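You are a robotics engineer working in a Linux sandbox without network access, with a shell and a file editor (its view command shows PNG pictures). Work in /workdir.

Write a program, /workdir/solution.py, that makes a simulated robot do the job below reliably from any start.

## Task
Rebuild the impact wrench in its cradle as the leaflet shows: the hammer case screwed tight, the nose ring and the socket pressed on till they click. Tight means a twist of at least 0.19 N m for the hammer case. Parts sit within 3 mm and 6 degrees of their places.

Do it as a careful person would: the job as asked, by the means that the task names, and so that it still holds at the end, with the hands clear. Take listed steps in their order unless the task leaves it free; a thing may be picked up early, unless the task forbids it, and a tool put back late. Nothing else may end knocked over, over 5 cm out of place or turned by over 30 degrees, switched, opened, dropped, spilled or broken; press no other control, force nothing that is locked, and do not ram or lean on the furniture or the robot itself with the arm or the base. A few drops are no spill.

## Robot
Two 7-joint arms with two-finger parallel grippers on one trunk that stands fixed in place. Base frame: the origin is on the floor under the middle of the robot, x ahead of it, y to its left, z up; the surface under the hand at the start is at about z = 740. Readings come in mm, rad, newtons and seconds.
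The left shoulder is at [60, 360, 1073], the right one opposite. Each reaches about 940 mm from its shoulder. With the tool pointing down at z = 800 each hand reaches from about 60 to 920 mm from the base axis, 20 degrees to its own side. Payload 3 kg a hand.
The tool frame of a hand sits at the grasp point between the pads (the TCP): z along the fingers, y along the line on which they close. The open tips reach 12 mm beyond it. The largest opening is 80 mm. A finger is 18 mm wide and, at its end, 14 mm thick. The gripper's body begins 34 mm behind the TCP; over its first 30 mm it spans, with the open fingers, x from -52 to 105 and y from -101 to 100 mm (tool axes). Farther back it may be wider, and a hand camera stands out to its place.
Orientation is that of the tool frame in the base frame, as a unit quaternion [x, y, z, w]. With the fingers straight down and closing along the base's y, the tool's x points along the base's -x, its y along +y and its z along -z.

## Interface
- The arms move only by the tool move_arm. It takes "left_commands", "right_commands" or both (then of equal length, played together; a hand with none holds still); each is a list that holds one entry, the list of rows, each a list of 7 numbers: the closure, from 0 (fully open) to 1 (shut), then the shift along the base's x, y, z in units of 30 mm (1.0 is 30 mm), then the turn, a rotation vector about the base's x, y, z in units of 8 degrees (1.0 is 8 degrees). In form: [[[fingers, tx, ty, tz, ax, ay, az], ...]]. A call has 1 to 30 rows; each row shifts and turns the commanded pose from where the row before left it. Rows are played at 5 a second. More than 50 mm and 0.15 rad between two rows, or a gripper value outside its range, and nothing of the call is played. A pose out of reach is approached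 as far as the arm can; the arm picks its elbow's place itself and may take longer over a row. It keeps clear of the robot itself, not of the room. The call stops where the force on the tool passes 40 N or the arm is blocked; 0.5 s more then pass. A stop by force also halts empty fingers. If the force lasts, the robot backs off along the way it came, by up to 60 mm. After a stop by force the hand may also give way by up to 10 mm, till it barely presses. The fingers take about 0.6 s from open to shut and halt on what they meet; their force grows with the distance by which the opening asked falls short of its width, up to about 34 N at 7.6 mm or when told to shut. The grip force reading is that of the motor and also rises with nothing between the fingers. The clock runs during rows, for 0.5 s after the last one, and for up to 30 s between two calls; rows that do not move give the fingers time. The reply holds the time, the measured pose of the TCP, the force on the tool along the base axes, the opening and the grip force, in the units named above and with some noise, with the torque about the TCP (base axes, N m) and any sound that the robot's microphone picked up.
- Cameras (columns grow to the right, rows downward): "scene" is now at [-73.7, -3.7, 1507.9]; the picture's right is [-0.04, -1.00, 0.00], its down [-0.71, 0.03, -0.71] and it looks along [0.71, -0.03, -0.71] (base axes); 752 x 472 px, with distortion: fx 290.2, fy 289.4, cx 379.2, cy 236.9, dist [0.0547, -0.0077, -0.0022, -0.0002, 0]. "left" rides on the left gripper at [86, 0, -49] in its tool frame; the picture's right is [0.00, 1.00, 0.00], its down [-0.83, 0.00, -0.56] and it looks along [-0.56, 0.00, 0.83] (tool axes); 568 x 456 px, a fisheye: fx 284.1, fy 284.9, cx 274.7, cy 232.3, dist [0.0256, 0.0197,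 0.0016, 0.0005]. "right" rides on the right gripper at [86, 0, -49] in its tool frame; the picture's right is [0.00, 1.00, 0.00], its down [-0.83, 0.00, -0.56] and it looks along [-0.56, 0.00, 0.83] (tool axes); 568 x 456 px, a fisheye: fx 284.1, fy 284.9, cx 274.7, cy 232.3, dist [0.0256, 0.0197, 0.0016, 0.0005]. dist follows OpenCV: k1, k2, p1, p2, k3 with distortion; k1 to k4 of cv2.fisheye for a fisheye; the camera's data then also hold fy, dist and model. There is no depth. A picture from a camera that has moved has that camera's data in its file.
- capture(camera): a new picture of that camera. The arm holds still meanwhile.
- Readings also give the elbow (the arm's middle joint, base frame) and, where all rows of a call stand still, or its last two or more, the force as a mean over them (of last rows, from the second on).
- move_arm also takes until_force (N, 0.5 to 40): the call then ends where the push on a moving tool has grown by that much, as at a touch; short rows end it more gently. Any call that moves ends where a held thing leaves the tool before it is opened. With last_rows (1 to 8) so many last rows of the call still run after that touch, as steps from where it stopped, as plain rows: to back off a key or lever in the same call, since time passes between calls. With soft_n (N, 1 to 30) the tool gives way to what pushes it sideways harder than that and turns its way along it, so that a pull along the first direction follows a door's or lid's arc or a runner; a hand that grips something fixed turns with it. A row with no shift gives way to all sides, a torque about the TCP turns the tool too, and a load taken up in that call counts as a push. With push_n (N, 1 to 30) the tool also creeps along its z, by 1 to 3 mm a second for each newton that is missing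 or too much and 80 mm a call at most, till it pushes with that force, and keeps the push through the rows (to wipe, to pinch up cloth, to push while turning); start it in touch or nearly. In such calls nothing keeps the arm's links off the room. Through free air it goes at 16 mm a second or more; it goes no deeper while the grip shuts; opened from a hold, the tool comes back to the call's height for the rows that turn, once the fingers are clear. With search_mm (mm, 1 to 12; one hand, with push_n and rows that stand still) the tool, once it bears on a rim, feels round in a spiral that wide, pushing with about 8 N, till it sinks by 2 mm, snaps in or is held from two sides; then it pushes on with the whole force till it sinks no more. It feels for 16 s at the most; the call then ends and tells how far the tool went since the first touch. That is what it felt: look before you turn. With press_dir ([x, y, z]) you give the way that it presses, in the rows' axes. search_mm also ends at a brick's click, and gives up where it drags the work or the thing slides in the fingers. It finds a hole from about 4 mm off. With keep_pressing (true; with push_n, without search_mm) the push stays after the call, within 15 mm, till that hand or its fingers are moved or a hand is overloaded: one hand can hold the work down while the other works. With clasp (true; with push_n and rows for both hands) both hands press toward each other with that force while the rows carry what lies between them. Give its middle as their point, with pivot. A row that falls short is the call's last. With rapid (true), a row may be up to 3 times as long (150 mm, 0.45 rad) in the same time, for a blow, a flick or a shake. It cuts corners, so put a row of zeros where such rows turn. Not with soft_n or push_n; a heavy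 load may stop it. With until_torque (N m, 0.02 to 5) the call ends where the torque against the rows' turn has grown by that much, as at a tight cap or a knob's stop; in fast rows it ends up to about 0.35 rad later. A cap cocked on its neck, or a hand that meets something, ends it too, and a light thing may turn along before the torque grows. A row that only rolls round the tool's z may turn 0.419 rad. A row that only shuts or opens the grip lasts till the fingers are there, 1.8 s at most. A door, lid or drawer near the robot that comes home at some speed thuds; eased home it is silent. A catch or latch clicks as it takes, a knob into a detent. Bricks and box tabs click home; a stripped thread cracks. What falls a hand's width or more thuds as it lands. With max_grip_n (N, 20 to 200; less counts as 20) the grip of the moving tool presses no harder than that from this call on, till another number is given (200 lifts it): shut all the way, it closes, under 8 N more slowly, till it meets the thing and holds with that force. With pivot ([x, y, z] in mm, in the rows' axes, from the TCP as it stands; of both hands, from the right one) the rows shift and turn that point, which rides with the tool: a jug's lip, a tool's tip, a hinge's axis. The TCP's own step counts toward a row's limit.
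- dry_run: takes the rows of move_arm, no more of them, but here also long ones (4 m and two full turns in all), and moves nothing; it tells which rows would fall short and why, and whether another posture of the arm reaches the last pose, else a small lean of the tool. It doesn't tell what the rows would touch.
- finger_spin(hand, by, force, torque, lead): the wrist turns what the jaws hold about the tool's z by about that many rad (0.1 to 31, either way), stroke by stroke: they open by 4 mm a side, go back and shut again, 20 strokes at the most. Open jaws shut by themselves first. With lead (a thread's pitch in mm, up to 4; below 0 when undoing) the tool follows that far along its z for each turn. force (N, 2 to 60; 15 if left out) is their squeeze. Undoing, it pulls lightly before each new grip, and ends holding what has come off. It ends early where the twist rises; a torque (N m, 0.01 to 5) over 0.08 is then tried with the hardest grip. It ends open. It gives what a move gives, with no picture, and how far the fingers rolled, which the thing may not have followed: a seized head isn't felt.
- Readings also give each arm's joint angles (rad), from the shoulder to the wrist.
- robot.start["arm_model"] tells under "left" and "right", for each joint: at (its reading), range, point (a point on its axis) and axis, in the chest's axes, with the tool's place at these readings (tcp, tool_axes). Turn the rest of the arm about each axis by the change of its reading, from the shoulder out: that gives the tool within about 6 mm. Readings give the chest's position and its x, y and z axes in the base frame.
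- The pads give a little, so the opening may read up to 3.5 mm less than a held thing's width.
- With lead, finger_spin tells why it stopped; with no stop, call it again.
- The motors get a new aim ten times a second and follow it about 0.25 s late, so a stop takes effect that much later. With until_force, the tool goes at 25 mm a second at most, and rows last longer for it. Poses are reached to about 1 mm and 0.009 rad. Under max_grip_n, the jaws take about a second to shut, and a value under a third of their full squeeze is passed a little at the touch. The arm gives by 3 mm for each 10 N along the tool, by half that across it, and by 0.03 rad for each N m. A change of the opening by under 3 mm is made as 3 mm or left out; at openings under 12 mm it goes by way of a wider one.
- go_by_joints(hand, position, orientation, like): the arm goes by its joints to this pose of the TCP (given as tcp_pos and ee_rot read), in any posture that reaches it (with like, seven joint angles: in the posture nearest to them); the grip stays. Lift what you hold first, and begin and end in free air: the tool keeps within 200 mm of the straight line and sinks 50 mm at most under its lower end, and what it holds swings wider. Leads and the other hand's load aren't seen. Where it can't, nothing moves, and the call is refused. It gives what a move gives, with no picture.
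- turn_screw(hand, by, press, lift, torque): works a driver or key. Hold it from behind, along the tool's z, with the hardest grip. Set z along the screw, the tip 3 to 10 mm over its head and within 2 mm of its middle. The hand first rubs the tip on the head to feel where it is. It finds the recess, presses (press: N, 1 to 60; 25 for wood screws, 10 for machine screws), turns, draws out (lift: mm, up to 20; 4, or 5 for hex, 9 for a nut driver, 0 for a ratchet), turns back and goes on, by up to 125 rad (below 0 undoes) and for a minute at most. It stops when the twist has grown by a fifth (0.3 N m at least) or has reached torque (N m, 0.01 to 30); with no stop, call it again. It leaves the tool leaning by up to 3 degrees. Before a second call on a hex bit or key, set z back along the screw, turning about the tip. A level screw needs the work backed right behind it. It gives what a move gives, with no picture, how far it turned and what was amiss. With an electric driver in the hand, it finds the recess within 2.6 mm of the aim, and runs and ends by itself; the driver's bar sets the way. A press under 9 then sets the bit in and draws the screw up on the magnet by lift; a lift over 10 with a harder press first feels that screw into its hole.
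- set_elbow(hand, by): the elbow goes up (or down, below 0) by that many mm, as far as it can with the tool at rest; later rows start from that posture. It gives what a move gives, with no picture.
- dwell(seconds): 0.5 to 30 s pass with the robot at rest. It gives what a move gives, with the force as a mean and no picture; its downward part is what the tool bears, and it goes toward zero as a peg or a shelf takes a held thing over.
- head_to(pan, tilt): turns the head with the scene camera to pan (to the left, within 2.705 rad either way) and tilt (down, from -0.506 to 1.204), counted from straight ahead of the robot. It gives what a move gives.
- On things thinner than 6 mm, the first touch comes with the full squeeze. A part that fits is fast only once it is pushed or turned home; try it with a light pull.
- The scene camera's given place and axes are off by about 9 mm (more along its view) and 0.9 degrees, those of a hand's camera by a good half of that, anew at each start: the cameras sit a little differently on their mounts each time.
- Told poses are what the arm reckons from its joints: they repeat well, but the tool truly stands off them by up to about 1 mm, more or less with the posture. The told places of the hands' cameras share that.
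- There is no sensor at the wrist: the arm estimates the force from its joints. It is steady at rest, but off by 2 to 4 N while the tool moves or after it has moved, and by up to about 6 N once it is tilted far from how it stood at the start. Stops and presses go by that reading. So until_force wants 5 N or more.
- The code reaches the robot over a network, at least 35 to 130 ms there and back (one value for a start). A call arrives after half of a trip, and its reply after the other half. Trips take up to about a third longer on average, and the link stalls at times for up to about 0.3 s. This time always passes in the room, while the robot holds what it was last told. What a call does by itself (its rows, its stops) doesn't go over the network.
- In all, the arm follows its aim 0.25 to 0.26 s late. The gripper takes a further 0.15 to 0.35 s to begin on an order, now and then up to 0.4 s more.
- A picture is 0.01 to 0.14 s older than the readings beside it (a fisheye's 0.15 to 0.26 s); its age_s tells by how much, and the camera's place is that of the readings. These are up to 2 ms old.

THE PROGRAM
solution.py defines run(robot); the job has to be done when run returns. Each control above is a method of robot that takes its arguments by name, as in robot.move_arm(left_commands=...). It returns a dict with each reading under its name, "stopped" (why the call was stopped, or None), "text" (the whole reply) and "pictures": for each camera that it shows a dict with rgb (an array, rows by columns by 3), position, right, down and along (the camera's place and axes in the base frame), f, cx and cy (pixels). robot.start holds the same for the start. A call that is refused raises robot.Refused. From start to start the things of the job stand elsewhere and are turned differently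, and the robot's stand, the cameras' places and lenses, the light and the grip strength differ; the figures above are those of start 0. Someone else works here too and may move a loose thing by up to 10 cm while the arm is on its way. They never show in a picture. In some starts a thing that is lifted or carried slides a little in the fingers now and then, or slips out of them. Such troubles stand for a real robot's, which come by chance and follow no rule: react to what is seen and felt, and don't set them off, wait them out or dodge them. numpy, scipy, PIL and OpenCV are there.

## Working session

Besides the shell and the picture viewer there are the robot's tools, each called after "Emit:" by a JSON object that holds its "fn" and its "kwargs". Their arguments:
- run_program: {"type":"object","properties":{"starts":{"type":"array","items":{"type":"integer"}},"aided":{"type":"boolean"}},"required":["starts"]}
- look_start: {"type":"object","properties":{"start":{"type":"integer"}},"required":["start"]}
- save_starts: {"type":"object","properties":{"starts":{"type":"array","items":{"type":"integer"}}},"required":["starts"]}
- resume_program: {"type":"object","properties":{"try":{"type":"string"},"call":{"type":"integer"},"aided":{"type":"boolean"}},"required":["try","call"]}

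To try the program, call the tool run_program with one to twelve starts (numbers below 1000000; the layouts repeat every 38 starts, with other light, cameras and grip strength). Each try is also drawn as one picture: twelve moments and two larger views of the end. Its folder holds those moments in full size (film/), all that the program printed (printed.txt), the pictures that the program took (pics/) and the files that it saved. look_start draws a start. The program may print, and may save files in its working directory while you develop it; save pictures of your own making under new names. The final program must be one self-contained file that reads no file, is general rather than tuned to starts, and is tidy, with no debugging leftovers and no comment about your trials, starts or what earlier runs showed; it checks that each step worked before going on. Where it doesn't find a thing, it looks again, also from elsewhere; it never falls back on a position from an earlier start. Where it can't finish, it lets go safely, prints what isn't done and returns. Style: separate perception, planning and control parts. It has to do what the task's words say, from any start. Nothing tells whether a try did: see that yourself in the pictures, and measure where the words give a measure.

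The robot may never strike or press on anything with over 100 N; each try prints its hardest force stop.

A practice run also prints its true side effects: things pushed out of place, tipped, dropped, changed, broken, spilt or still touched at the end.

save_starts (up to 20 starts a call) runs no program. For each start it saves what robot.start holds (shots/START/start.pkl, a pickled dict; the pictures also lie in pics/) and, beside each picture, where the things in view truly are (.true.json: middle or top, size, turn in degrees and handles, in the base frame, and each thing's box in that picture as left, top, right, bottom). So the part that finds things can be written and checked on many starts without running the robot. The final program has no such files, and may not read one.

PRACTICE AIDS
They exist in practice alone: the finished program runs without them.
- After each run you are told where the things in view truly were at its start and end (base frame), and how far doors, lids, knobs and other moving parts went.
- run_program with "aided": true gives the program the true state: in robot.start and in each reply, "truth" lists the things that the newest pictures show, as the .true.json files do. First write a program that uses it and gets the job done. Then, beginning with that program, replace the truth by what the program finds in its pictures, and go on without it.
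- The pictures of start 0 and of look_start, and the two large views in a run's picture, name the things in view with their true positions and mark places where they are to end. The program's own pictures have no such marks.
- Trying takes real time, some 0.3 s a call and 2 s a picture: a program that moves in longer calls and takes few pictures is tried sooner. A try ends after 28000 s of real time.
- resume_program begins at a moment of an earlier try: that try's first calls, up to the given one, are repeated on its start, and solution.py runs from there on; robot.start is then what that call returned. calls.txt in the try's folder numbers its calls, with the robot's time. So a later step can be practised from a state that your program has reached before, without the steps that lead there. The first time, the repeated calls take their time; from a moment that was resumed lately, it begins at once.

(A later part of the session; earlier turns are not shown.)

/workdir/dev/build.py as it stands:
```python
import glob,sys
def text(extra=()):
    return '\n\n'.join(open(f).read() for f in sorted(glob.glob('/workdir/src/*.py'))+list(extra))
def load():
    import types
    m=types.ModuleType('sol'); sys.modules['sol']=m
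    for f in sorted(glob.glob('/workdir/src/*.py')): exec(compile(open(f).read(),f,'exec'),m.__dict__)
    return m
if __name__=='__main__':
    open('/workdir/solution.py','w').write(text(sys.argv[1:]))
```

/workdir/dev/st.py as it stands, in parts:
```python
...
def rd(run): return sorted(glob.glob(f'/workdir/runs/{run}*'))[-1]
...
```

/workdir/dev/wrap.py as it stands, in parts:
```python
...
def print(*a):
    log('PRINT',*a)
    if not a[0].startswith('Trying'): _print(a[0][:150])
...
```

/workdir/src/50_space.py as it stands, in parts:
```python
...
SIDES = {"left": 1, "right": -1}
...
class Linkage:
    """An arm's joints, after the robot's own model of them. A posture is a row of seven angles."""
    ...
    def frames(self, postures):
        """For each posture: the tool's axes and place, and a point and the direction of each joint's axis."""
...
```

```bash
cd /workdir && cat dev/t31.py; echo ------; cat dev/t46.py; echo ------; cat dev/st.py; echo -----; cat dev/wrap.py; echo ----; cat dev/sh.sh dev/sm.sh dev/cfg.sh; nproc; free -g
```

```text
from st import *
for run in sys.argv[1:]:
    b,d=state(run if '_' in run else f'sim{run}_',0); print(run); t00=time.time()
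    while len(b.stack)<17:
        part=STEPS[len(b.stack)]; th=next((t for t in b.loose if t.part is part),None)
        if th is None: b.stack.append(Thing(part,b.homes(part)[0])); continue
        b.loose.remove(th); side=b.side_of(th.middle); other='left' if side=='right' else 'right'
        W=station(other,b.housing,b.relief()); hand=[(fingers(80),W),(PALM,W)]
        if not viewpoints(side,th,b.relief(hand+[th.solid]),b.screens(th.middle)): print('   no viewpoints',part.name,th.middle)
        for hop in range(4):
            t0=time.time(); rel=b.relief(hand); p=best_plan(side,grasps(side,th,rel),b.homes(part),rel,part.fall)
            if p:
                tool=p.setting.home@(p.grasp.tool.inv()@p.grasp.thing.pose).inv()
                if p.cost>9 or hop or os.environ.get('V'): print(f'   {part.name:14} {th.middle.round()} t{th.pose.tilt:.0f} cost {p.cost:.1f} lean {lean_of(p.grasp.tool):.0f}>{lean_of(tool):.0f} contact {pad_contact(part,p.grasp.thing.pose.inv()@p.grasp.tool)} fall {p.setting.fall:.1f} yaw {wrist_turn(side,p.grasp.tool)[0]:.0f}>{wrist_turn(side,tool)[0]:.0f} {time.time()-t0:.1f}s')
                break
            p=relocation(side,th,b.waiting_places(side,th,b.relief([th.solid])),b.homes(part),rel)
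            if not p:
                sh=best_shove(side,th,rel); print('   SHOVE' if sh else '   STUCK',part.name,th.middle.round(),f't{th.pose.tilt:.0f}@{heading(th.pose.axis):.0f}',sh and (sh[1],sh[0].tool.p,round(sh[0].opening),round(sh[0].cost,1)))
                if not sh: break
                th=Thing(part,th.pose.shifted(.85*sh[1])); continue
            print(f'   hop {part.name} {th.middle.round()} t{th.pose.tilt:.0f}@{heading(th.pose.axis):.0f} lean {lean_of(p.grasp.tool):.0f} -> {pp(p.setting.home)} cost {p.cost:.1f} {time.time()-t0:.0f}s'); th=Thing(part,p.setting.home)
        b.stack.append(Thing(part,b.homes(part)[0]))
------
from st import *
D=pickle.load(open(rd('028')+'/ik.pkl','rb')); M=D['model']['left']; R=D['R']
at,PT,AX=(np.array(M[k],float) for k in('at','point','axis')); PT=PT+(0,0,1073); tcp=np.array(M['tcp'])+(0,0,1073); TA=np.array(M['tool_axes']).T; RNG=np.array(M['range'])
def fk(q):
    T=Pose(); P=[];A=[]
    for i in range(7):
        P.append(T(PT[i])); A.append(T.R@AX[i]); T=T@Pose().turned(turn(AX[i],np.degrees(q[i]-at[i])),PT[i])
    return T@Pose(TA,tcp),np.array(P),np.array(A)
def jac(q):
    T,P,A=fk(q); return T,np.r_[np.cross(A,T.p-P).T/1000,A.T]
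if __name__=='__main__':
  for i,r in enumerate(R[:75]):
    q0,q1=np.array(r['q0']),np.array(r['q1'])
    if r['control']!='move_arm': print(i,r['control'],q1); continue
    T0,T1=fk(q0)[0],fk(q1)[0]; q=q0.copy(); n=30
    for k in range(1,n+1):
        G=Pose(Rotation.from_rotvec(Rotation.from_matrix(T1.R@T0.R.T).as_rotvec()*k/n).as_matrix()@T0.R,T0.p+(T1.p-T0.p)*k/n)
        for _ in range(2):
            T,J=jac(q); q+=np.linalg.pinv(J)@np.r_[(G.p-T.p)/1000,Rotation.from_matrix(G.R@T.R.T).as_rotvec()]
    N=np.linalg.svd(jac(q1)[1])[2][-1]; N*=np.sign(N[2])
    if i%2: print(i,q1,f'dt {r["dt"]:.1f} moved {np.linalg.norm(q1-q0):.2f} null {N@(q1-q):.3f}',N,r['stopped'] or '')
------
from env import *
BY={p.name:p for p in STEPS}
def pp(P): return f'{P.p} t{P.tilt:.1f}@{heading(P.axis):.0f} y{P.yaw:.1f}'
def rd(run): return sorted(glob.glob(f'/workdir/runs/{run}*'))[-1]
def state(run,n):
    d=pickle.load(open(f'{rd(run)}/s{n:04d}.pkl','rb')); T=lambda L:[Thing(BY[n],Pose(R,p),s) for n,R,p,s in L]
    b=Bench(Pose(*d['housing']),[(BOARDS[h],Pose(*p)) for h,p in zip(SIDES,d['boards'])],Pose(*d['leaflet'])); b.loose=T(d['loose']); b.stack=T(d['stack'])
    for k,(c0,m) in d['bare'].items():
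        c=Chart.__new__(Chart); c.points=c0+2.*np.dstack([*np.indices(m.shape),0*m]); c.count=m; b.bare[k]=c,m
    return b,d
def unpack(d):
    v=View.__new__(View); v.__dict__.update(d); v.rgb=cv2.imdecode(d['rgb'],1); v.tool=Pose(*d['tool']); v.camera=Pose(*d['camera']); v.eye=v.camera.p; return v
def rec(f):
    d=pickle.load(open(f,'rb')); K=dict(HOUSING=HOUSING,CRADLE=HANDLE,HANDLE=HANDLE,BASE_PLATE=BASE_PLATE,PALM=PALM,LEAFLET=LEAFLET,**BOARDS,**{p.name:p.shape for p in STEPS})
    d['views']=[unpack(v) for v in d['views']]; d['screens']=[(K[n] if isinstance(n,str) else fingers(n),Pose(R,p)) for n,R,p in d['screens']]
    d['thing']=Thing(BY[d['part']],Pose(*d['pose']),d['score']); return d
def recs(run,pat='*'): return sorted(glob.glob(f'{rd(run)}/v{pat}.pkl'))
-----


# ---------------------------------------------------------------- development wrapper
import os,sys,json,pickle,time,traceback
np.set_printoptions(precision=2,suppress=True,linewidth=170)
CFG=json.load(open('/workdir/dev/cfg.json')) if os.path.exists('/workdir/dev/cfg.json') else {}
LOG=open('log.txt','w',buffering=1); T0=time.time()
import builtins
def log(*a,**k): builtins.print(*a,file=LOG,**k)
BY={p.name:p for p in STEPS}
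def pp(P): return f'{P.p} t{P.tilt:.1f}@{heading(P.axis):.0f} y{P.yaw:.1f}'
class Proxy:
    def __init__(s,r): s._r=r; s.n=CFG.get('call',0); s.start=r.start; s.Refused=r.Refused; s.truth={}
    def __getattr__(s,name):
        f=getattr(s._r,name)
        def g(**k):
            rep=f(**k); s.n+=1
            for t in rep.get('truth') or []: s.truth[t['name'],len([1 for x in rep['truth'][:rep['truth'].index(t)] if x['name']==t['name']])]=t
            if name!='capture':
                h=k.get('hand') or ('left' if 'left_commands' in k else 'right'); rows=len(k.get(h+'_commands',[[]])[0])
                o={a:b for a,b in k.items() if not a.endswith('commands') and a not in('hand','like','position','orientation')}
                extra={a:b for a,b in rep.items() if not a.startswith(('left','right','chest','head')) and a not in('clock','text','pictures','truth') and not a.startswith(('stopped','hardest','stops so'))}
                if name=='dry_run': log(f'   #{s.n} dry',rep['text'][:300])
                else: log(f"   #{s.n} {name[:6]} {h[0]}{rows} {o or ''} {np.array(rep[h+'_tcp_pos'])} F{np.array(rep[h+'_contact_force'])} w{rep[h+'_gripper_width']} E{rep[h+'_elbow'][1]:.0f},{rep[h+'_elbow'][2]:.0f} q{rep[h+'_joint angles'][4]:.1f},{rep[h+'_joint angles'][5]:.1f}",(rep['stopped'] or '').replace('the force on the tool changed by as much as was asked; the commanded pose now lies on the row\'s line, as far along as the tool got','touch'),extra or '')
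                if name not in('move_arm','dry_run','go_by_joints') or k.get('until_force',0)>20: log('      ',rep['text'].split('head pan')[-1][:400].replace('\n',' | '))
            return rep
        return g
def tile(v,c,s,pts=None,n=280,gamma=.65):
    c=np.array(c,float); z=unit(c-v.eye); x=unit(np.cross(z,UP)); y=np.cross(z,x)
    a=np.linspace(-s,s,n); uv=v.project(c+a[None,:,None]*x+a[:,None,None]*y)
    im=(255*(sample(v.rgb,uv,cv2.INTER_CUBIC)[...,::-1]/255.)**gamma).astype(np.uint8).copy()
    for P,col in zip(pts or [],((0,255,0),(0,255,255))):
        d=P-v.eye; d=d*(np.linalg.norm(c-v.eye)/(d@z))[:,None]; q=(np.c_[d@x,d@y]/s+1)/2*(n-1)
        for p in q: cv2.circle(im,(int(p[0]*8),int(p[1]*8)),6,col,-1,cv2.LINE_AA,3)
    return im
TILES=[]; JOB=None
def pack(v): return dict(rgb=cv2.imencode('.png',v.rgb)[1],focal=v.focal,centre=v.centre,dist=v.dist,tool=(v.tool.R,v.tool.p),camera=(v.camera.R,v.camera.p),opening=v.opening,table_tone=v.table_tone)
def names(solids):
    key={id(p.shape):p.name for p in STEPS}; key.update({id(HOUSING):'HOUSING',id(HANDLE):'HANDLE',id(BASE_PLATE):'BASE_PLATE',id(PALM):'PALM',id(BOARDS['left']):'left',id(BOARDS['right']):'right',id(LEAFLET):'LEAFLET'})
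    return [(key.get(id(s)) or float(2*s.boxes[3,0,1]-14),p.R,p.p) for s,p in solids]
def record(tag,views,t,screens,**more):
    n=JOB.robot.n; log(f'  {tag} {t.part.name[:7]} {pp(t.pose)} s{t.score:.2f}')
    pickle.dump(dict(views=[pack(v) for v in views],part=t.part.name,pose=(t.pose.R,t.pose.p),screens=names(screens),score=t.score,**more),open(f'v{n:04d}_{tag}.pkl','wb'))
    for v in views:
        im=tile(v,t.middle,t.part.shape.radius*1.15+8,[visible_edges(v,t.part.shape,t.pose,3.,screens)[0]],n=220)
        cv2.putText(im,f'{n} {tag} {t.score:.2f}',(2,12),0,.45,(255,255,255),1); cv2.imwrite(f't{n:04d}_{tag}_{views.index(v)}.png',im)
def hook(name,after):
    f=globals()[name]
    def g(*a,**k):
        t=time.time(); r=f(*a,**k); g.time+=time.time()-t; after(r,*a,**k); return r
    g.time=0; globals()[name]=g
def caller(): return sys._getframe(3).f_code.co_name
hook('recognise',lambda r,v,t,a,b,sc:record('rec',v,r,sc,prior=(t.pose.R,t.pose.p)))
hook('refit',lambda r,v,t,sc,*a,**k:caller() in('recognise','fit_seated','review','<genexpr>','square_turn') or record(caller()[:7],v,r,sc,prior=(t.pose.R,t.pose.p)))
hook('fit_seated',lambda r,v,part,home,sc:(record('seated',v,r,sc,prior=(home.R,home.p)),log('     off',r.pose.p-home.p)))
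def _held(r,v,part,held,sc):
    record('held',v,r,sc,held=(held.R,held.p)); e=v[0].tool@held
    log('     slid',(r.middle-e(part.shape.middle))@v[0].tool.R,np.degrees(Rotation.from_matrix(r.pose.R@e.R.T).as_rotvec())@v[0].tool.R)
hook('fit_held',_held)
_reg=register
def register(v,*a):
    e=v.eye; s=_reg(v,*a); log(f'     reg {v.eye-e} s{s:.2f}'); return s
hook('best_shove',lambda r,*a:log('  shove',r and (r.tool.p,r.opening,r.shift)))
hook('best_plan',lambda r,arm,*a:log('  plan',r and f'cost {r.cost:.1f} grasp {r.grasp.tool.p} lean {lean_of(r.grasp.tool):.0f} yaw {arm.wrist_turn(r.grasp.tool)[0]:.0f} home {pp(r.setting.home)} fall {r.setting.fall:.1f}'))
hook('find_parts',lambda r,*a,**k:[log('  found',t.part.name,t.middle.round(),f't{t.pose.tilt:.0f} s{t.score:.2f}') for t in r])
hook('square_turn',lambda r,v,p:(record('square',v[:1],p,[]),log('  square',np.array(r))))
hook('fit_square',lambda r,v,a,sc:record('drive',v,r,sc,prior=(a.pose.R,a.pose.p)))
hook('groove_strength',lambda r,*a:log(f'  groove {r:.3f}'))
hook('plan_route',lambda r,*a:r is None and log('  NO ROUTE',a[1],pp(a[2]),pp(a[4])) or r and r.posture is not None and log('  swing',a[1],'>',r.posture))
hook('find_housing',lambda r,*a:log('  housing',pp(r.pose),r.score))
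_M=Mishap.__init__
def _init(s,*a): Exception.__init__(s,*a); log('  MISHAP',*a)
Mishap.__init__=_init
def save(job):
    b=job.bench; P=lambda p:(p.R,p.p); T=lambda L:[(t.part.name,t.pose.R,t.pose.p,t.score) for t in L]
    pickle.dump(dict(housing=P(b.housing),boards=[P(p) for _,p in b.grounds[:2]],leaflet=P(b.fixtures[2][1]),loose=T(b.loose),stack=T(b.stack),
        bare={k:(c.points[0,0],m) for k,(c,m) in b.bare.items()},
        arms={k:dict(mount=P(a.mount),aim=P(a.aim),offset=a.offset,bias=a.bias,asked_opening=a.asked_opening,table_tone=a.table_tone) for k,a in job.arms.items()},
        worker=job.worker.side,searches=job.searches,doubt=job.work_in_doubt,barred=[P(p) for p in b.barred],
        readings={k:v for k,v in job.arms['left'].readings.items() if k.startswith(('left','right'))}),open(f's{job.robot.n:04d}.pkl','wb'))
def restore(job,f):
    d=pickle.load(open(f,'rb')); T=lambda L:[Thing(BY[n],Pose(R,p),s) for n,R,p,s in L]
    b=job.bench=Bench(Pose(*d['housing']),[(BOARDS[h],Pose(*p)) for h,p in zip(SIDES,d['boards'])],Pose(*d['leaflet'])); b.loose=T(d['loose']); b.stack=T(d['stack'])
    for k,(c0,m) in d['bare'].items():
        c=Chart.__new__(Chart); c.points=c0+2.*np.dstack([*np.indices(m.shape),0*m]); c.count=m; b.bare[k]=c,m
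    job.arms['left'].readings.update(d['readings'])
    for k,a in job.arms.items():
        a.__dict__.update(d['arms'][k]); a.mount=Pose(*a.mount); a.aim=Pose(*a.aim)
        if 'closure' in d['arms'][k]: a.asked_opening=80*(1-a.closure)
    job.worker=job.arms[d.get('worker','left')]; job.searches=d.get('searches',0); job.work_in_doubt=d.get('doubt',False); b.barred+=[Pose(*p) for p in d.get('barred',[])]
    return b
class Halt(BaseException): pass
_adv=Job.advance
def advance(job):
    if not job.worker.load: save(job)
    log(f'STEP {len(job.bench.stack)} {job.bench.next_part.name} call {job.robot.n} t={time.time()-T0:.0f}s cpu={time.process_time():.0f}'+' DOUBT'*bool(job.work_in_doubt))
    if len(job.bench.stack)>=CFG.get('until',99): raise Halt
    return _adv(job)
Job.advance=advance
_mb=map_bench
def map_bench(arms,views,red):
    b=_mb(arms,views,red); pickle.dump({k:[pack(v) for v in V] for k,V in views.items()},open('views.pkl','wb')); return b
_rv=Bench.review
def review(b,side,views):
    pickle.dump({side:[pack(v) for v in views]},open(f'views{JOB.robot.n:04d}.pkl','wb')); log('  SEARCH',side,[p.name for p in b.missing]); return _rv(b,side,views)
Bench.review=review
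_Job=Job.__init__
def _j(job,robot):
    global JOB; JOB=job; _Job(job,robot)
Job.__init__=_j
if 'state' in CFG: survey=lambda *a:restore(JOB,CFG['state'])
_run=run; _print=builtins.print
def print(*a):
    log('PRINT',*a)
    if not a[0].startswith('Trying'): _print(a[0][:150])
def run(robot):
    p=Proxy(robot)
    try: _run(p)
    except Halt: pass
    except Exception: log(*traceback.format_exc().split('\n')[-7:],sep='\n'); print(traceback.format_exc()[-120:])
    log(f'END call {p.n} t={time.time()-T0:.0f}s cpu={time.process_time():.0f}')
    if JOB.bench: log('stack',*[f'\n {t.part.name} {t.middle} t{t.pose.tilt:.1f}' for t in JOB.bench.stack])
----
#!/bin/bash
# sh.sh RUN FROM TO: log between calls
d=$(ls -d /workdir/runs/$1* | tail -1)
awk -v a=$2 -v b=$3 '/^   #/{n=substr($1,2)+0} /^STEP/{for(i=1;i<=NF;i++) if($i=="call") n=$(i+1)+0} n>=a && n<=b' $d/log.txt | grep -v "^     reg\|^  housing" | sed "s/move_a //;s/'until_force'/uf/;s/   */ /g;s/; the commanded pose is now the measured one//;s/\[ /[/g" | cut -c1-${4:-150}
#!/bin/bash
# sm.sh RUN: one-screen summary of each start of a run
for d in /workdir/runs/$1*; do echo "== $(basename $d) elbow-sets $(grep -c set_el $d/log.txt)"
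awk '/^STEP/{s=$2" "$3" #"$(NF-2-($NF=="DOUBT"))} /MISHAP|SEARCH|shove |Error|leant|blocked|PRINT (Stop|The|Look)|^END|thud|left the tool/{sub(/^ +/,""); if($0 ~ /^#/){n=$1; sub(/.*stopped/,"");$0=n $0}; print "  ["s"] "substr($0,1,110)}' $d/log.txt; done
#!/bin/bash
# cfg.sh [RUN CALL] [UNTIL]: set up resume (or a whole run) and build
cd /workdir
if [ -n "$2" ]; then d=$(ls -d runs/$1* | tail -1); printf '{"state":"/workdir/%s/s%04d.pkl","call":%d,"until":%d}' $d $2 $2 ${3:-99} > dev/cfg.json; else echo "{\"until\":${1:-99}}" > dev/cfg.json; fi
python3 dev/build.py dev/wrap.py $X; python3 dev/lint.py | head; cat dev/cfg.json; date
2
               total        used        free      shared  buff/cache   available
Mem:               3           0           3           0           0           3
Swap:              0           0           0
```

```bash
cd /workdir && cat dev/env.py && python3 dev/build.py && cat > dev/t47.py <<'EOF'
from st import *
S=pickle.load(open('/workdir/shots/0/start.pkl','rb'))
ARMS={s:Linkage(s,S['arm_model'][s],S['chest position']) for s in SIDES}
if __name__=='__main__':
    np.set_printoptions(precision=2,suppress=True,linewidth=170)
    for s,a in ARMS.items():
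        print(s,a.rest,a.limits.tolist()); print(a.points); print(a.axes); print(a.rest_tool.p,a.rest_tool.R)
        q=np.array(S[s+'_joint angles'])[None]; R,p,P,A=a.frames(q); print(p,S[s+'_tcp_pos'],P[3],S[s+'_elbow'])
    D=pickle.load(open(rd('028')+'/ik.pkl','rb')); a=Linkage('left',D['model']['left'],(0,0,1073))
    print(D['R'][0].keys())
    for r in D['R'][:75:6]:
        q=np.array(r['q1'])[None]; R,p,P,A=a.frames(q); print(p[0],{k:v for k,v in r.items() if k not in('q0','q1','control','dt','text')})
EOF
cd dev && python3 t47.py | cut -c1-260
```

```text
import sys; sys.path.insert(0,'/workdir/dev')
import build,pickle,json,time,glob,os
S=build.load(); globals().update({k:v for k,v in S.__dict__.items() if not k.startswith('__')})
np.set_printoptions(precision=2,suppress=True,linewidth=170)
def mkview(d,mount=None): return View(d['pic'],d[d['cam']+'_gripper_width'],mount or NOMINAL_MOUNT)
def tile(v,c,s,pts=None,n=280,gamma=.65,color=(0,255,0),up=None):
    c=np.array(c,float); z=unit(c-v.eye); x=unit(np.cross(z,UP if up is None else up)); y=np.cross(z,x)
    a=np.linspace(-s,s,n); uv=v.project(c+a[None,:,None]*x+a[:,None,None]*y)
    im=(255*(sample(v.rgb,uv,cv2.INTER_CUBIC)[...,::-1]/255.)**gamma).astype(np.uint8).copy()
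    if pts is not None and len(pts):
        d=pts-v.eye; d=d*(np.linalg.norm(c-v.eye)/(d@z))[:,None]; q=(np.c_[d@x,d@y]/s+1)/2*(n-1)
        for p in q: cv2.circle(im,(int(p[0]*8),int(p[1]*8)),6,color,-1,cv2.LINE_AA,3)
    return im
def sheet(tiles,cols,name='a'):
    tiles=list(tiles)
    while len(tiles)%cols: tiles.append(tiles[0]*0)
    cv2.imwrite(f'/workdir/pics/{name}.png',np.vstack([np.hstack(tiles[i:i+cols]) for i in range(0,len(tiles),cols)]))
def truth(s):
    seen={}
    for c in ['scene','left','right']:
        for t in json.load(open(f'/workdir/shots/{s%38}/pics/000_{c}.true.json'))['things']: seen[(t['name'],tuple(t['centre']))]=t
    return list(seen.values())
left [ 0.14 -0.02  0.04  2.1   0.    1.06  0.19] [[-2.86234, 2.86234], [-1.72788, 1.72788], [-2.86234, 2.86234], [0.10472, 3.03687], [-2.86234, 2.86234], [-0.57596, 3.12414], [-3.64774, 2.07694]]
[[  59.9  360.2 1073. ]
 [  59.9  360.2 1073. ]
 [  53.9  361.1 1388.9]
 [ 135.   345.8 1390.5]
 [ 503.6  276.6 1273.8]
 [ 503.6  276.6 1273.8]
 [ 590.   260.4 1166.8]]
[[ 0.    0.   -1.  ]
 [ 0.14  0.99  0.  ]
 [ 0.02 -0.   -1.  ]
 [ 0.18  0.98  0.  ]
 [-0.86  0.16  0.49]
 [ 0.18  0.98  0.  ]
 [ 0.   -0.    1.  ]]
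[ 590.   260.5 1066.8] [[-1. -0. -0.]
 [-0.  1.  0.]
 [ 0.  0. -1.]]
[[ 589.96  259.96 1066.82]] [589.9, 260.4, 1066.7] [[ 135.05  345.7  1390.48]] [134.9, 345.9, 1391.3]
right [ 0.11  0.11  0.09  1.9  -0.01  1.13  0.2 ] [[-2.86234, 2.86234], [-1.72788, 1.72788], [-2.86234, 2.86234], [0.10472, 3.03687], [-2.86234, 2.86234], [-0.57596, 3.12414], [-3.64774, 2.07694]]
[[  59.9 -359.8 1073. ]
 [  59.9 -359.8 1073. ]
 [  94.9 -355.8 1387. ]
 [ 175.2 -339.4 1377.9]
 [ 549.8 -262.6 1288.1]
 [ 549.8 -262.6 1288.1]
 [ 636.  -244.8 1181.1]]
[[ 0.    0.    1.  ]
 [-0.11  0.99  0.  ]
 [ 0.11  0.01  0.99]
 [-0.2   0.98  0.01]
 [ 0.89  0.18 -0.43]
 [-0.2   0.98 -0.  ]
 [ 0.   -0.   -1.  ]]
[ 636.  -244.8 1081.1] [[-1. -0.  0.]
 [-0.  1. -0.]
 [-0. -0. -1.]]
[[ 635.87 -244.97 1080.72]] [636.2, -244.8, 1081.0] [[ 175.35 -339.46 1377.85]] [175.0, -340.0, 1378.0]
dict_keys(['control', 'k', 'q0', 'q1', 'p', 'r', 'E', 'stopped', 'dt'])
[ 593.29  284.08 1051.01] {'k': {'left_commands': [[[0.0, 0.0, 0.0, 0.0, 1.3589114128914793e-05, -4.529704709633695e-06, -4.334327589289521e-12], [0.0, 0.05611111111110934, 0.38666666666666744, -0.2594444444444434, 7.192426595544986e-07, 1.5342744668505248e-06
[627.07 445.17 989.58] {'k': {'left_commands': [[[0.0, 0.08480416005658072, 0.3490508589006727, -0.09147490158566901, -0.4075100882005309, -0.2969434682118049, 0.7973864799790469], [0.0, 0.0848041600565845, 0.34905085890067084, -0.09147490158566901, -0.4455214
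[ 599.25  149.53 1031.09] {'k': {'left_commands': [[[0.0, -0.07874672005253842, -0.75269008326491, 0.10875050385336256, -0.21333725573379006, -0.1347997719757317, -0.22521481978744748], [0.0, -0.07874672005254221, -0.752690083264908, 0.10875050385335877, -0.20
[ 599.28  273.84 1022.86] {'k': {'left_commands': [[[0.0, 0.0001515151515150137, 0.2727272727272729, -0.01621212121212352, 0.3849946279728158, 0.12244877694774081, -0.35817558053268805], [0.0, 0.0001515151515150137, 0.2727272727272729, -0.01621212121212352, 0.
[ 642.02  207.38 1002.61] {'k': {'left_commands': [[[0.0, 0.20473504188092875, -0.5823021347235273, -0.08283146066550368, 0.25285415148083545, -0.6253309111623048, 0.2629361565720452], [0.0, 0.20473504188093253, -0.5823021347235283, -0.08283146066550368, 0.218
[ 599.35  183.13 1029.42] {'k': {'left_commands': [[[0.0, 0.0, 0.0, 0.0, -4.7672316526607975e-12, 5.255161400454087e-12, 4.090416483582585e-12], [0.0, 0.0009090909090900823, 0.5448484848484848, -0.03030303030303306, 0.24047009724886012, 0.5907968754335309, 0.1
[533.89 311.88 987.25] {'k': {'left_commands': [[[0.0, -0.4209943914382507, 0.5431442413679747, -0.24130895186476664, 0.286025717536082, -0.6223077958249846, -0.2599348804499149], [0.0, -0.42099439143824685, 0.5431442413679747, -0.24130895186477044, 0.31679053
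[ 599.58  184.57 1028.45] {'k': {'left_commands': [[[0.0, 0.0, 0.0, 0.0, -3.5530558579543144e-12, -1.0950840476388383e-13, 2.040219382096005e-12], [0.0, 0.0, 0.600333333333333, -0.034999999999998484, -0.0149482521999245, 0.655478158437227, -0.04941647250840221
[ 707.39  381.7  1003.33] {'k': {'left_commands': [[[0.0, 0.7163374778694485, 0.34924373055518837, -0.11363425873131898, 0.5493918594112, -0.2368276788050807, -0.5280105767382469], [0.0, 0.7163374778694522, 0.3492437305551865, -0.11363425873131898, 0.576633048
[ 620.25  183.37 1026.33] {'k': {'left_commands': [[[0.0, -0.33340193411685276, -0.5620915187035318, 0.0750293207412824, -0.856819882170577, 0.29382696206662534, 0.13230850855221682], [0.0, -0.33340193411685654, -0.5620915187035337, 0.0750293207412824, -0.7845
[ 599.92  330.17 1021.1 ] {'k': {'left_commands': [[[0.0, 0.0, 0.0, 0.0, -5.6287857640612555e-06, 1.8762619213686137e-06, -5.839808609283896e-12]]]}, 'p': [600.3, 329.9, 1021.3], 'r': [0.34, 0.94, 0.0, 0.0], 'E': [165.0, 468.9, 1362.9], 'stopped': None}
[662.37 417.7  997.75] {'k': {'left_commands': [[[0.0, 0.17252037899930503, 0.242975755599565, -0.06197194713446758, -0.39661350722703087, -0.3168179519325841, 0.7836192376500138], [0.0, 0.0, 0.0, 0.0, -3.829164796942817e-12, 1.809196419604202e-11, 4.928248833
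[ 600.16  182.7  1027.92] {'k': {'left_commands': [[[0.0, 0.0, 0.0, 0.0, -5.286766813717164e-14, 4.059681669994902e-12, 2.3331713797392443e-12], [0.0, 0.0, 0.5454545454545457, -0.03030303030303306, 0.5886843800236992, 0.03842393653503247, -0.016306357198123015
```

```bash
cd /workdir && cat src/49_bench.py src/20_models.py
```

```text
class Bench:
    """What is known: the housing, the fixed things, the loose parts and those built in so far."""

    def __init__(self, housing, boards, leaflet):
        self.housing, self.grounds = housing, boards + [(BASE_PLATE, housing)]
        self.fixtures = [(HOUSING, housing), (HANDLE, housing), (LEAFLET, leaflet)]
        self.loose, self.stack, self.barred = [], [], []
        self.bare = {}

    @cached_property
    def ground(self):
        return Relief(self.grounds + self.fixtures, self.housing.p[1] - WALL_FROM_BORE)

    @property
    def work(self):
        """The housing and all that is in it."""
        return [(HOUSING, self.housing)] + [thing.solid for thing in self.stack]

    def relief(self, more=()):
        solids = [thing.solid for thing in self.loose + self.stack] + list(more)
        return Relief(solids, self.ground.wall_y, self.ground, self.barred)

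    def screens(self, point):
        """The solids near a point that may hide something there."""
        near = [thing.solid for thing in self.loose + self.stack if np.linalg.norm((thing.middle - point)[:2]) < 130]
        return near + self.grounds + self.fixtures[:2]

    def side_of(self, point):
        return "left" if point[1] > self.housing.p[1] else "right"

    def area(self, side):
        """The box (x from, x to, y from, y to) in which an arm looks for parts."""
        x, y = self.housing.p[:2]
        return (x - 190, x + 330, *sorted([y - 20 * SIDES[side], y + 620 * SIDES[side]]))

    @property
    def next_part(self):
        return STEPS[len(self.stack)]

    @property
    def missing(self):
        """The parts that are neither built in nor known to lie somewhere."""
        return list((Counter(STEPS[len(self.stack):]) - Counter(thing.part for thing in self.loose)).elements())

    def add(self, thing, home, fast):
        """Counts a thing as built in if it is fast and at home, else as loose. Tells which."""
        done = fast and is_home(thing, home)
        (self.stack if done else self.loose).append(thing)
        return done

    def verify_stack(self, views):
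        """Takes the tallest part, and those after it, off the stack if it no longer stands there."""
        if views and self.stack and not self.latest(CASE.name):
            tallest = max(self.stack, key=lambda thing: thing.pose.p[2] + thing.part.shape.height)
            others = [(HOUSING, self.housing)] + [thing.solid for thing in self.stack if thing is not tallest]
            if refit(views, tallest, others, (0.5, 0.5, 0.5), (0.5, 0.5, 3)).score < 0.25:
                del self.stack[self.stack.index(tallest):]

    def explore(self, side, views, wanted, tumbled):
        """Adds those of the wanted parts that the views show to the loose ones, and notes the bare places."""
        def odd():
            return oddness(chart, self.grounds, self.fixtures + [thing.solid for thing in self.loose + self.stack])

        chart = Chart(views, self.area(side), TABLE + 13, self.work + self.fixtures[1:2])
        self.loose += find_parts(views, chart, odd(), wanted, tumbled, self.housing)
        self.bare[side] = chart, (cv2.GaussianBlur(odd(), (0, 0), 2.5) < 0.5) & (chart.count > 1)

    def review(self, side, views):
        """Forgets the loose things that are gone from their places and searches for all that is missing."""
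        for thing in list(self.loose):
            near = best_views(views, thing.middle, 0.5 * thing.part.shape.radius)
            if len(near) > 1 and self.side_of(thing.middle) == side:
                self.loose.remove(thing)
                seen = refit(near, thing, ())
                still_there = seen.score * tone_match(near, seen.part, seen.pose) > max(0.36, 0.6 * thing.score)
                if still_there and seen.part in self.missing:
                    self.loose.append(seen)
        self.explore(side, views, self.missing, True)

    def waiting_places(self, arm, thing, relief):
        """Lists of poses in which a part could be put down, the better ones first."""
        shape = thing.part.shape
        for standing in [True] * (thing.part is not ROTOR) + [False] * thing.part.can_lie:
            radius = np.linalg.norm(shape.skin[:, :2], axis=1).max() if standing else shape.radius
            for spot in free_spots(arm, *self.bare[arm.side], relief, radius):
                yield rests(arm, thing, spot, standing)

    def latest(self, name):
        return next((thing for thing in reversed(self.stack) if thing.part.name == name), None)

    def entry(self, part, home):
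        """How far above its home a part is just clear of the work."""
        return max(0.0, -self.relief().gap(home(part.shape.skin), 3))

    def homes(self, part):
        """The poses in which a part is in its place, one for each way that it may be turned."""
        mate = self.latest(part.mate)
        middle = mate.pose(mate.part.shape.height * UP) if mate else self.housing.p
        yaw = self.housing.yaw + (part.yaw or 0)
        if part is PLANET:
            taken = [thing.middle for thing in self.stack if thing.part is PLANET]
            pins = [mate.pose((*pin, mate.part.shape.height)) for pin in PINS]
            middle = max((pin for pin in pins if all(np.linalg.norm((pin - p)[:2]) > 8 for p in taken)),
                         key=lambda pin: pin @ level(yaw))
        elif part in (CAM_SHAFT, SOCKET):
            yaw = mate.pose.yaw
        place = (*middle[:2], self.housing.p[2] + part.seat)
        period = 90 if part is SOCKET else part.shape.period or 15
        return [Pose(turn(UP, yaw + more), place) for more in range(0, 360, period)]
# ======================================================================
# Models (mm and degrees; a part's z runs up its axis from its underside)
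# ======================================================================

TABLE = 740.0
WALL_FROM_BORE = 610.0
BOARD_THICKNESS = 9.0
FINGERTIP = 12.0
NOMINAL_MOUNT = Pose(np.array([[0, 1, 0], unit([-0.8265, 0, -0.563]), unit([-0.563, 0, 0.8265])]).T, (86, 0, -49))

# The gripper's body, the box at its back, the camera and the wrist, in the tool's frame.
PALM = Shape(boxes=[((0, 0, -53), (20, 102, 17)), ((0, 0, -92), (31, 102, 22)), ((-40, 0, -65), (12, 17, 19)),
                    ((92, 0, -68), (19, 19, 19)), ((52, 0, -88), (22, 8, 12))],
             tubes=[(0, 46, -270, -110)], box_edges=False)


@lru_cache(maxsize=256)
def fingers(opening):
    """The two fingers in the tool's frame."""
    boxes = []
    for side in (-1, 1):
        boxes += [((0, side * (opening / 2 + 7), FINGERTIP - 9.5), (9, 7, 9.5)),
                  ((0, side * (opening / 2 + 14), -11), (10, 7, 4)),
                  ((0, side * (opening / 2 + 17), -25), (10.5, 10, 10))]
    return Shape(boxes=boxes, box_edges=False)


def board(pegs):
    """A parts board with its pegs (radius, top, x, y)."""
    corners = [(x, y, BOARD_THICKNESS) for x, y in ((125, 105), (-125, 105), (-125, -105), (125, -105))]
    return Shape(tubes=[(0, r, BOARD_THICKNESS, top, x, y) for r, top, x, y in pegs],
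                 boxes=[((0, 0, BOARD_THICKNESS / 2), (125, 105, BOARD_THICKNESS / 2))],
                 lines=zip(corners, corners[1:] + corners[:1]), box_edges=False)


BOARDS = {"left": board([(13, 17, 5, 60), (4.5, 22, 5, 60), (15, 18, 5, -2), (11, 18, -70, -12)]
                        + [(r, top, *p) for r, top in ((4.5, 13.5), (2, 20)) for p in ((76, 68), (86, 31), (76, -8))]),
          "right": board([(5.5, 17, -3, -63), (9, 17, -70, 5), (11, 16.5, -3, 3), (7.5, 22, -3, 3),
                          (11, 16.5, -70, 65), (5, 22, -70, 65)])}

# The housing and its cradle have their origin in the middle of the bore's rim, x along the handle.
HOUSING = Shape(tubes=[(25.4, 27.5, -9, 0), (23.7, 30.6, -56, -9), (31.2, 40.1, -66, -42)],
                boxes=[((43.5, 0, -2), (10.5, 17, 43))],
                rims=[(25.5, 0.2), (27.5, -0.5), (27.6, -8.5), (30.4, -9), (40.1, -42)],
                walls=[(27.6, -8, 27.6, -1), (30.8, -42, 30.8, -9)], box_edges=False)
HANDLE = Shape(boxes=[((66, 0, -15), (12, 17, 50)), ((105, 0, -30), (28, 22, 36)), ((150, 0, -10), (24, 32, 56)),
                      ((150, 0, -45), (22, 55, 22))], box_edges=False)
BASE_PLATE = Shape(boxes=[((73, 0, -69.5), (127, 77.5, 4.3))],
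                   lines=[((-40, y, -65.2), (190, y, -65.2)) for y in (-77.5, 77.5)], box_edges=False)
RIM_HEIGHT = 74.2
RED_FROM_BORE = 58.0

# The leaflet's stand has its origin on its foot line and x pointing up its face.
LEAFLET = Shape(boxes=[((100, 0, 0), (100, 450, 0.1))], box_edges=False)
LEAFLET_SLOPE = 60.0

PINS = [12.1 * level(a)[:2] for a in (0, 120, 240)]


def dog_edges(side):
    """The edges of one of the hammer's two wedge-shaped dogs."""
    corners = [side * np.array(c) for c in ((14, -3.6), (22.2, -6.6), (23, 0), (22.2, 6.6), (14, 3.6))]
    top = [((*a, 29), (*b, 29)) for a, b in zip(corners, corners[1:] + corners[:1])]
    return top + [((*c, 22), (*c, 29)) for c in corners if c[1]]


@dataclass(frozen=True, eq=False)
class Part:
    """A kind of part.

    tone: its colour against the table's (see tones); waist: width, bottom and top of the round
    stretch that the fingers take; holds: heights of the TCP on its axis; seat: the height of its
    underside over the housing's rim when home; fall: how far above that it may be let go;
    mate: the part that centres it; yaw: its turn in the housing, if that matters; can_lie: whether
    it rests on its side; two_way: whether either end may be up; squeeze: how far under its width
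    the fingers are told to shut.
    """
    name: str
    shape: Shape
    tone: tuple
    waist: tuple
    holds: tuple
    seat: float
    fall: float = 6.0
    mate: str = None
    yaw: float = None
    can_lie: bool = False
    two_way: bool = False
    squeeze: float = 80.0


STATOR = Part("stator", Shape(
    tubes=[(19.4, 22.9, 0, 32), (13.2, 19.5, 2, 29)], rims=[(22.8, 0.3), (22.8, 31.7), (19.4, 31.9)],
    walls=[(22.85, 0, 22.85, 32)]),
    tone=(-0.95, 0.13, -0.02), waist=(45.8, 0, 32), holds=(35,), seat=-42.5, fall=26, can_lie=True, two_way=True)
ROTOR = Part("rotor", Shape(
    tubes=[(0, 3.5, 0, 8.5), (0, 12.4, 8.5, 35), (0, 4.9, 35, 64)],
    rims=[(12.2, 8.7), (12.45, 31), (12.4, 35), (5.2, 35), (4.75, 63.8), (3.4, 0)],
    walls=[(12.3, 8.5, 12.4, 35), (4.95, 35, 4.8, 64), (3.5, 0, 3.5, 8)]),
    tone=(-0.8, 0.25, 0.06), waist=(9.8, 35, 64), holds=(61, 58), seat=-47.5, fall=9, can_lie=True)
PLATE = Part("bearing plate", Shape(
    tubes=[(5.4, 24.2, 0, 11.4), (5.4, 23.7, 11, 12)], rims=[(24.2, 0), (23.7, 11.9), (9.45, 12), (5.4, 11.9)],
    walls=[(24.2, 0, 24.2, 11)]),
    tone=(0.3, -0.3, -0.03), waist=(48.4, 0, 11.5), holds=(16,), seat=-10.5, fall=9.5, mate="rotor")
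CARRIER = Part("planet carrier", Shape(
    tubes=[(5.6, 19, 0, 4)] + [(0, 1.95, 4, 18.5, *p) for p in PINS],
    rims=[(18.95, 0.3), (19, 3.9), (5.6, 4), (5.5, 0.3)] + [(1.7, 18.3, *p) for p in PINS],
    walls=[(1.95, 4, 1.95, 18, *p) for p in PINS], period=120),
    tone=(-1.2, -0.25, -0.05), waist=(38, 0, 4), holds=(10,), seat=1.8, mate="rotor", yaw=0)
PLANET = Part("planet gear", Shape(
    tubes=[(2.35, 6.8, 0, 9)], rims=[(7.1, 0), (7, 9)] + [(2.1, 9)] * 3, walls=[(7.3, 0, 7.3, 9)]),
    tone=(-0.3, 0.85, 0.3), waist=(14.4, 0, 9), holds=(12.5,), seat=6.3, fall=11, mate="planet carrier",
    can_lie=True, two_way=True)
RING_GEAR = Part("ring gear", Shape(
    tubes=[(19.9, 24.3, 0, 14)], rims=[(24.25, 0.2), (24.3, 13.8), (19.9, 13.9), (20, 0.3)],
    walls=[(24.25, 0, 24.25, 14)]),
    tone=(-0.38, -0.05, -0.02), waist=(48.6, 0, 14), holds=(14,), seat=1.8, mate="planet carrier", two_way=True)
CAM_SHAFT = Part("cam shaft", Shape(
    tubes=[(0, 18.5, 0, 5.5), (0, 5.9, 5, 42), (0, 2.9, 42, 49), (0, 2.4, 49, 50)],
    rims=[(18.5, 0), (18.5, 5.5), (5.85, 5.5), (5.75, 41.9), (2.4, 49.6)] + [(2.4, 5.5, *p) for p in PINS],
    walls=[(5.9, 5.5, 5.9, 42), (2.9, 42, 2.9, 49)], period=120),
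    tone=(-0.25, -0.24, -0.03), waist=(11.8, 6, 42), holds=(31,), seat=16.2, fall=1.5, mate="planet carrier",
    can_lie=True)
SEAT = Part("spring seat", Shape(
    tubes=[(6.5, 15.9, 0, 3), (6.5, 8.7, 3, 8)], rims=[(15.8, 0.3), (15.85, 2.9), (8.8, 3.3), (8.5, 7.7), (6.5, 7.8)],
    walls=[(8.7, 3, 8.7, 8)]),
    tone=(0.0, 0.78, 0.3), waist=(31.8, 0, 3), holds=(7,), seat=21, fall=16, mate="cam shaft")
SPRING = Part("spring", Shape(
    tubes=[(10.1, 13.6, 1, 21)], rims=[(13.5, 1.2), (13.5, 20.8), (10.1, 20.9), (10, 1.5)], walls=[(13.9, 2, 13.9, 20)]),
    tone=(-0.5, -1.23, -0.1), waist=(27.6, 1, 21), holds=(16,), seat=24.2, mate="cam shaft", can_lie=True, two_way=True)
HAMMER = Part("hammer", Shape(
    tubes=[(6.5, 23.3, 0, 22)], boxes=[((s * 18.3, 0, 25.5), (4.2, 4.5, 3.5)) for s in (-1, 1)],
    rims=[(23.2, 0.3), (23.3, 22), (6.55, 22)], walls=[(23.25, 0, 23.25, 22)],
    lines=dog_edges(1) + dog_edges(-1), box_edges=False, period=180),
    tone=(-1.15, -0.26, -0.04), waist=(46.6, 0, 22), holds=(18,), seat=34.5, mate="cam shaft", yaw=90, can_lie=True)
ANVIL = Part("anvil", Shape(
    tubes=[(0, 10.4, 0, 7), (0, 8.8, 7, 30.3)],
    boxes=[((0, s * 15.4, 3.5), (3.5, 5.5, 3.5)) for s in (-1, 1)] + [((0, 0, 36.6), (6.2, 6.2, 6.3))],
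    rims=[(10.35, 0.3), (10.35, 7), (8.6, 30.3)], walls=[(8.9, 7, 8.9, 30), (10.35, 0, 10.35, 7)], period=180),
    tone=(-0.35, -0.05, 0.0), waist=(17.6, 7, 30), holds=(23,), seat=56.7, fall=3, mate="cam shaft", yaw=90, can_lie=True)
WASHER = Part("thrust washer", Shape(
    tubes=[(9.6, 14.9, 0.3, 3)], rims=[(14.8, 0.6), (14.85, 3), (9.6, 2.8)]),
    tone=(0.7, -0.2, 0.0), waist=(29.8, 0, 3), holds=(7,), seat=63.7, fall=14, mate="anvil", two_way=True)
CASE = Part("hammer case", Shape(
    tubes=[(28.1, 29.7, 0, 10), (25.2, 29.5, 10, 45), (25.2, 28.4, 45, 76), (10, 23.4, 76, 84), (10, 17.1, 84, 93.4)],
    rims=[(29.5, 0), (28.3, 76), (17.1, 93.2), (10, 93.4)],
    walls=[(29.95, 1, 29.9, 20), (29.75, 20, 29.4, 45), (29.4, 45, 28.5, 75), (17.1, 84, 17.1, 93)]),
    tone=(-0.36, -0.21, -0.03), waist=(58, 10, 76), holds=(79, 72), seat=-9, fall=10, can_lie=True)
NOSE_RING = Part("nose ring", Shape(
    tubes=[(17, 24.6, 1, 9.5), (18, 23, 0, 11)], rims=[(24.6, 1.2), (24.6, 9.3), (17, 9.5), (16.9, 1.2)],
    walls=[(24.85, 1, 24.85, 10)]),
    tone=(-1.03, -0.18, -0.02), waist=(49.4, 1, 10), holds=(12,), seat=75, fall=8, mate="hammer case", two_way=True,
    squeeze=3.5)
SOCKET = Part("socket", Shape(
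    tubes=[(7, 13.4, 0, 15), (10, 13.4, 15, 38)], rims=[(13.25, 0.2), (13.25, 37.8)], walls=[(13.45, 0, 13.45, 38)]),
    tone=(-1.2, -0.25, -0.04), waist=(26.9, 0, 38), holds=(26,), seat=87, fall=9, mate="anvil", can_lie=True)

# The leaflet's order.
STEPS = [STATOR, ROTOR, PLATE, CARRIER, PLANET, PLANET, PLANET, RING_GEAR, CAM_SHAFT,
         SEAT, SPRING, HAMMER, ANVIL, WASHER, CASE, NOSE_RING, SOCKET]
```

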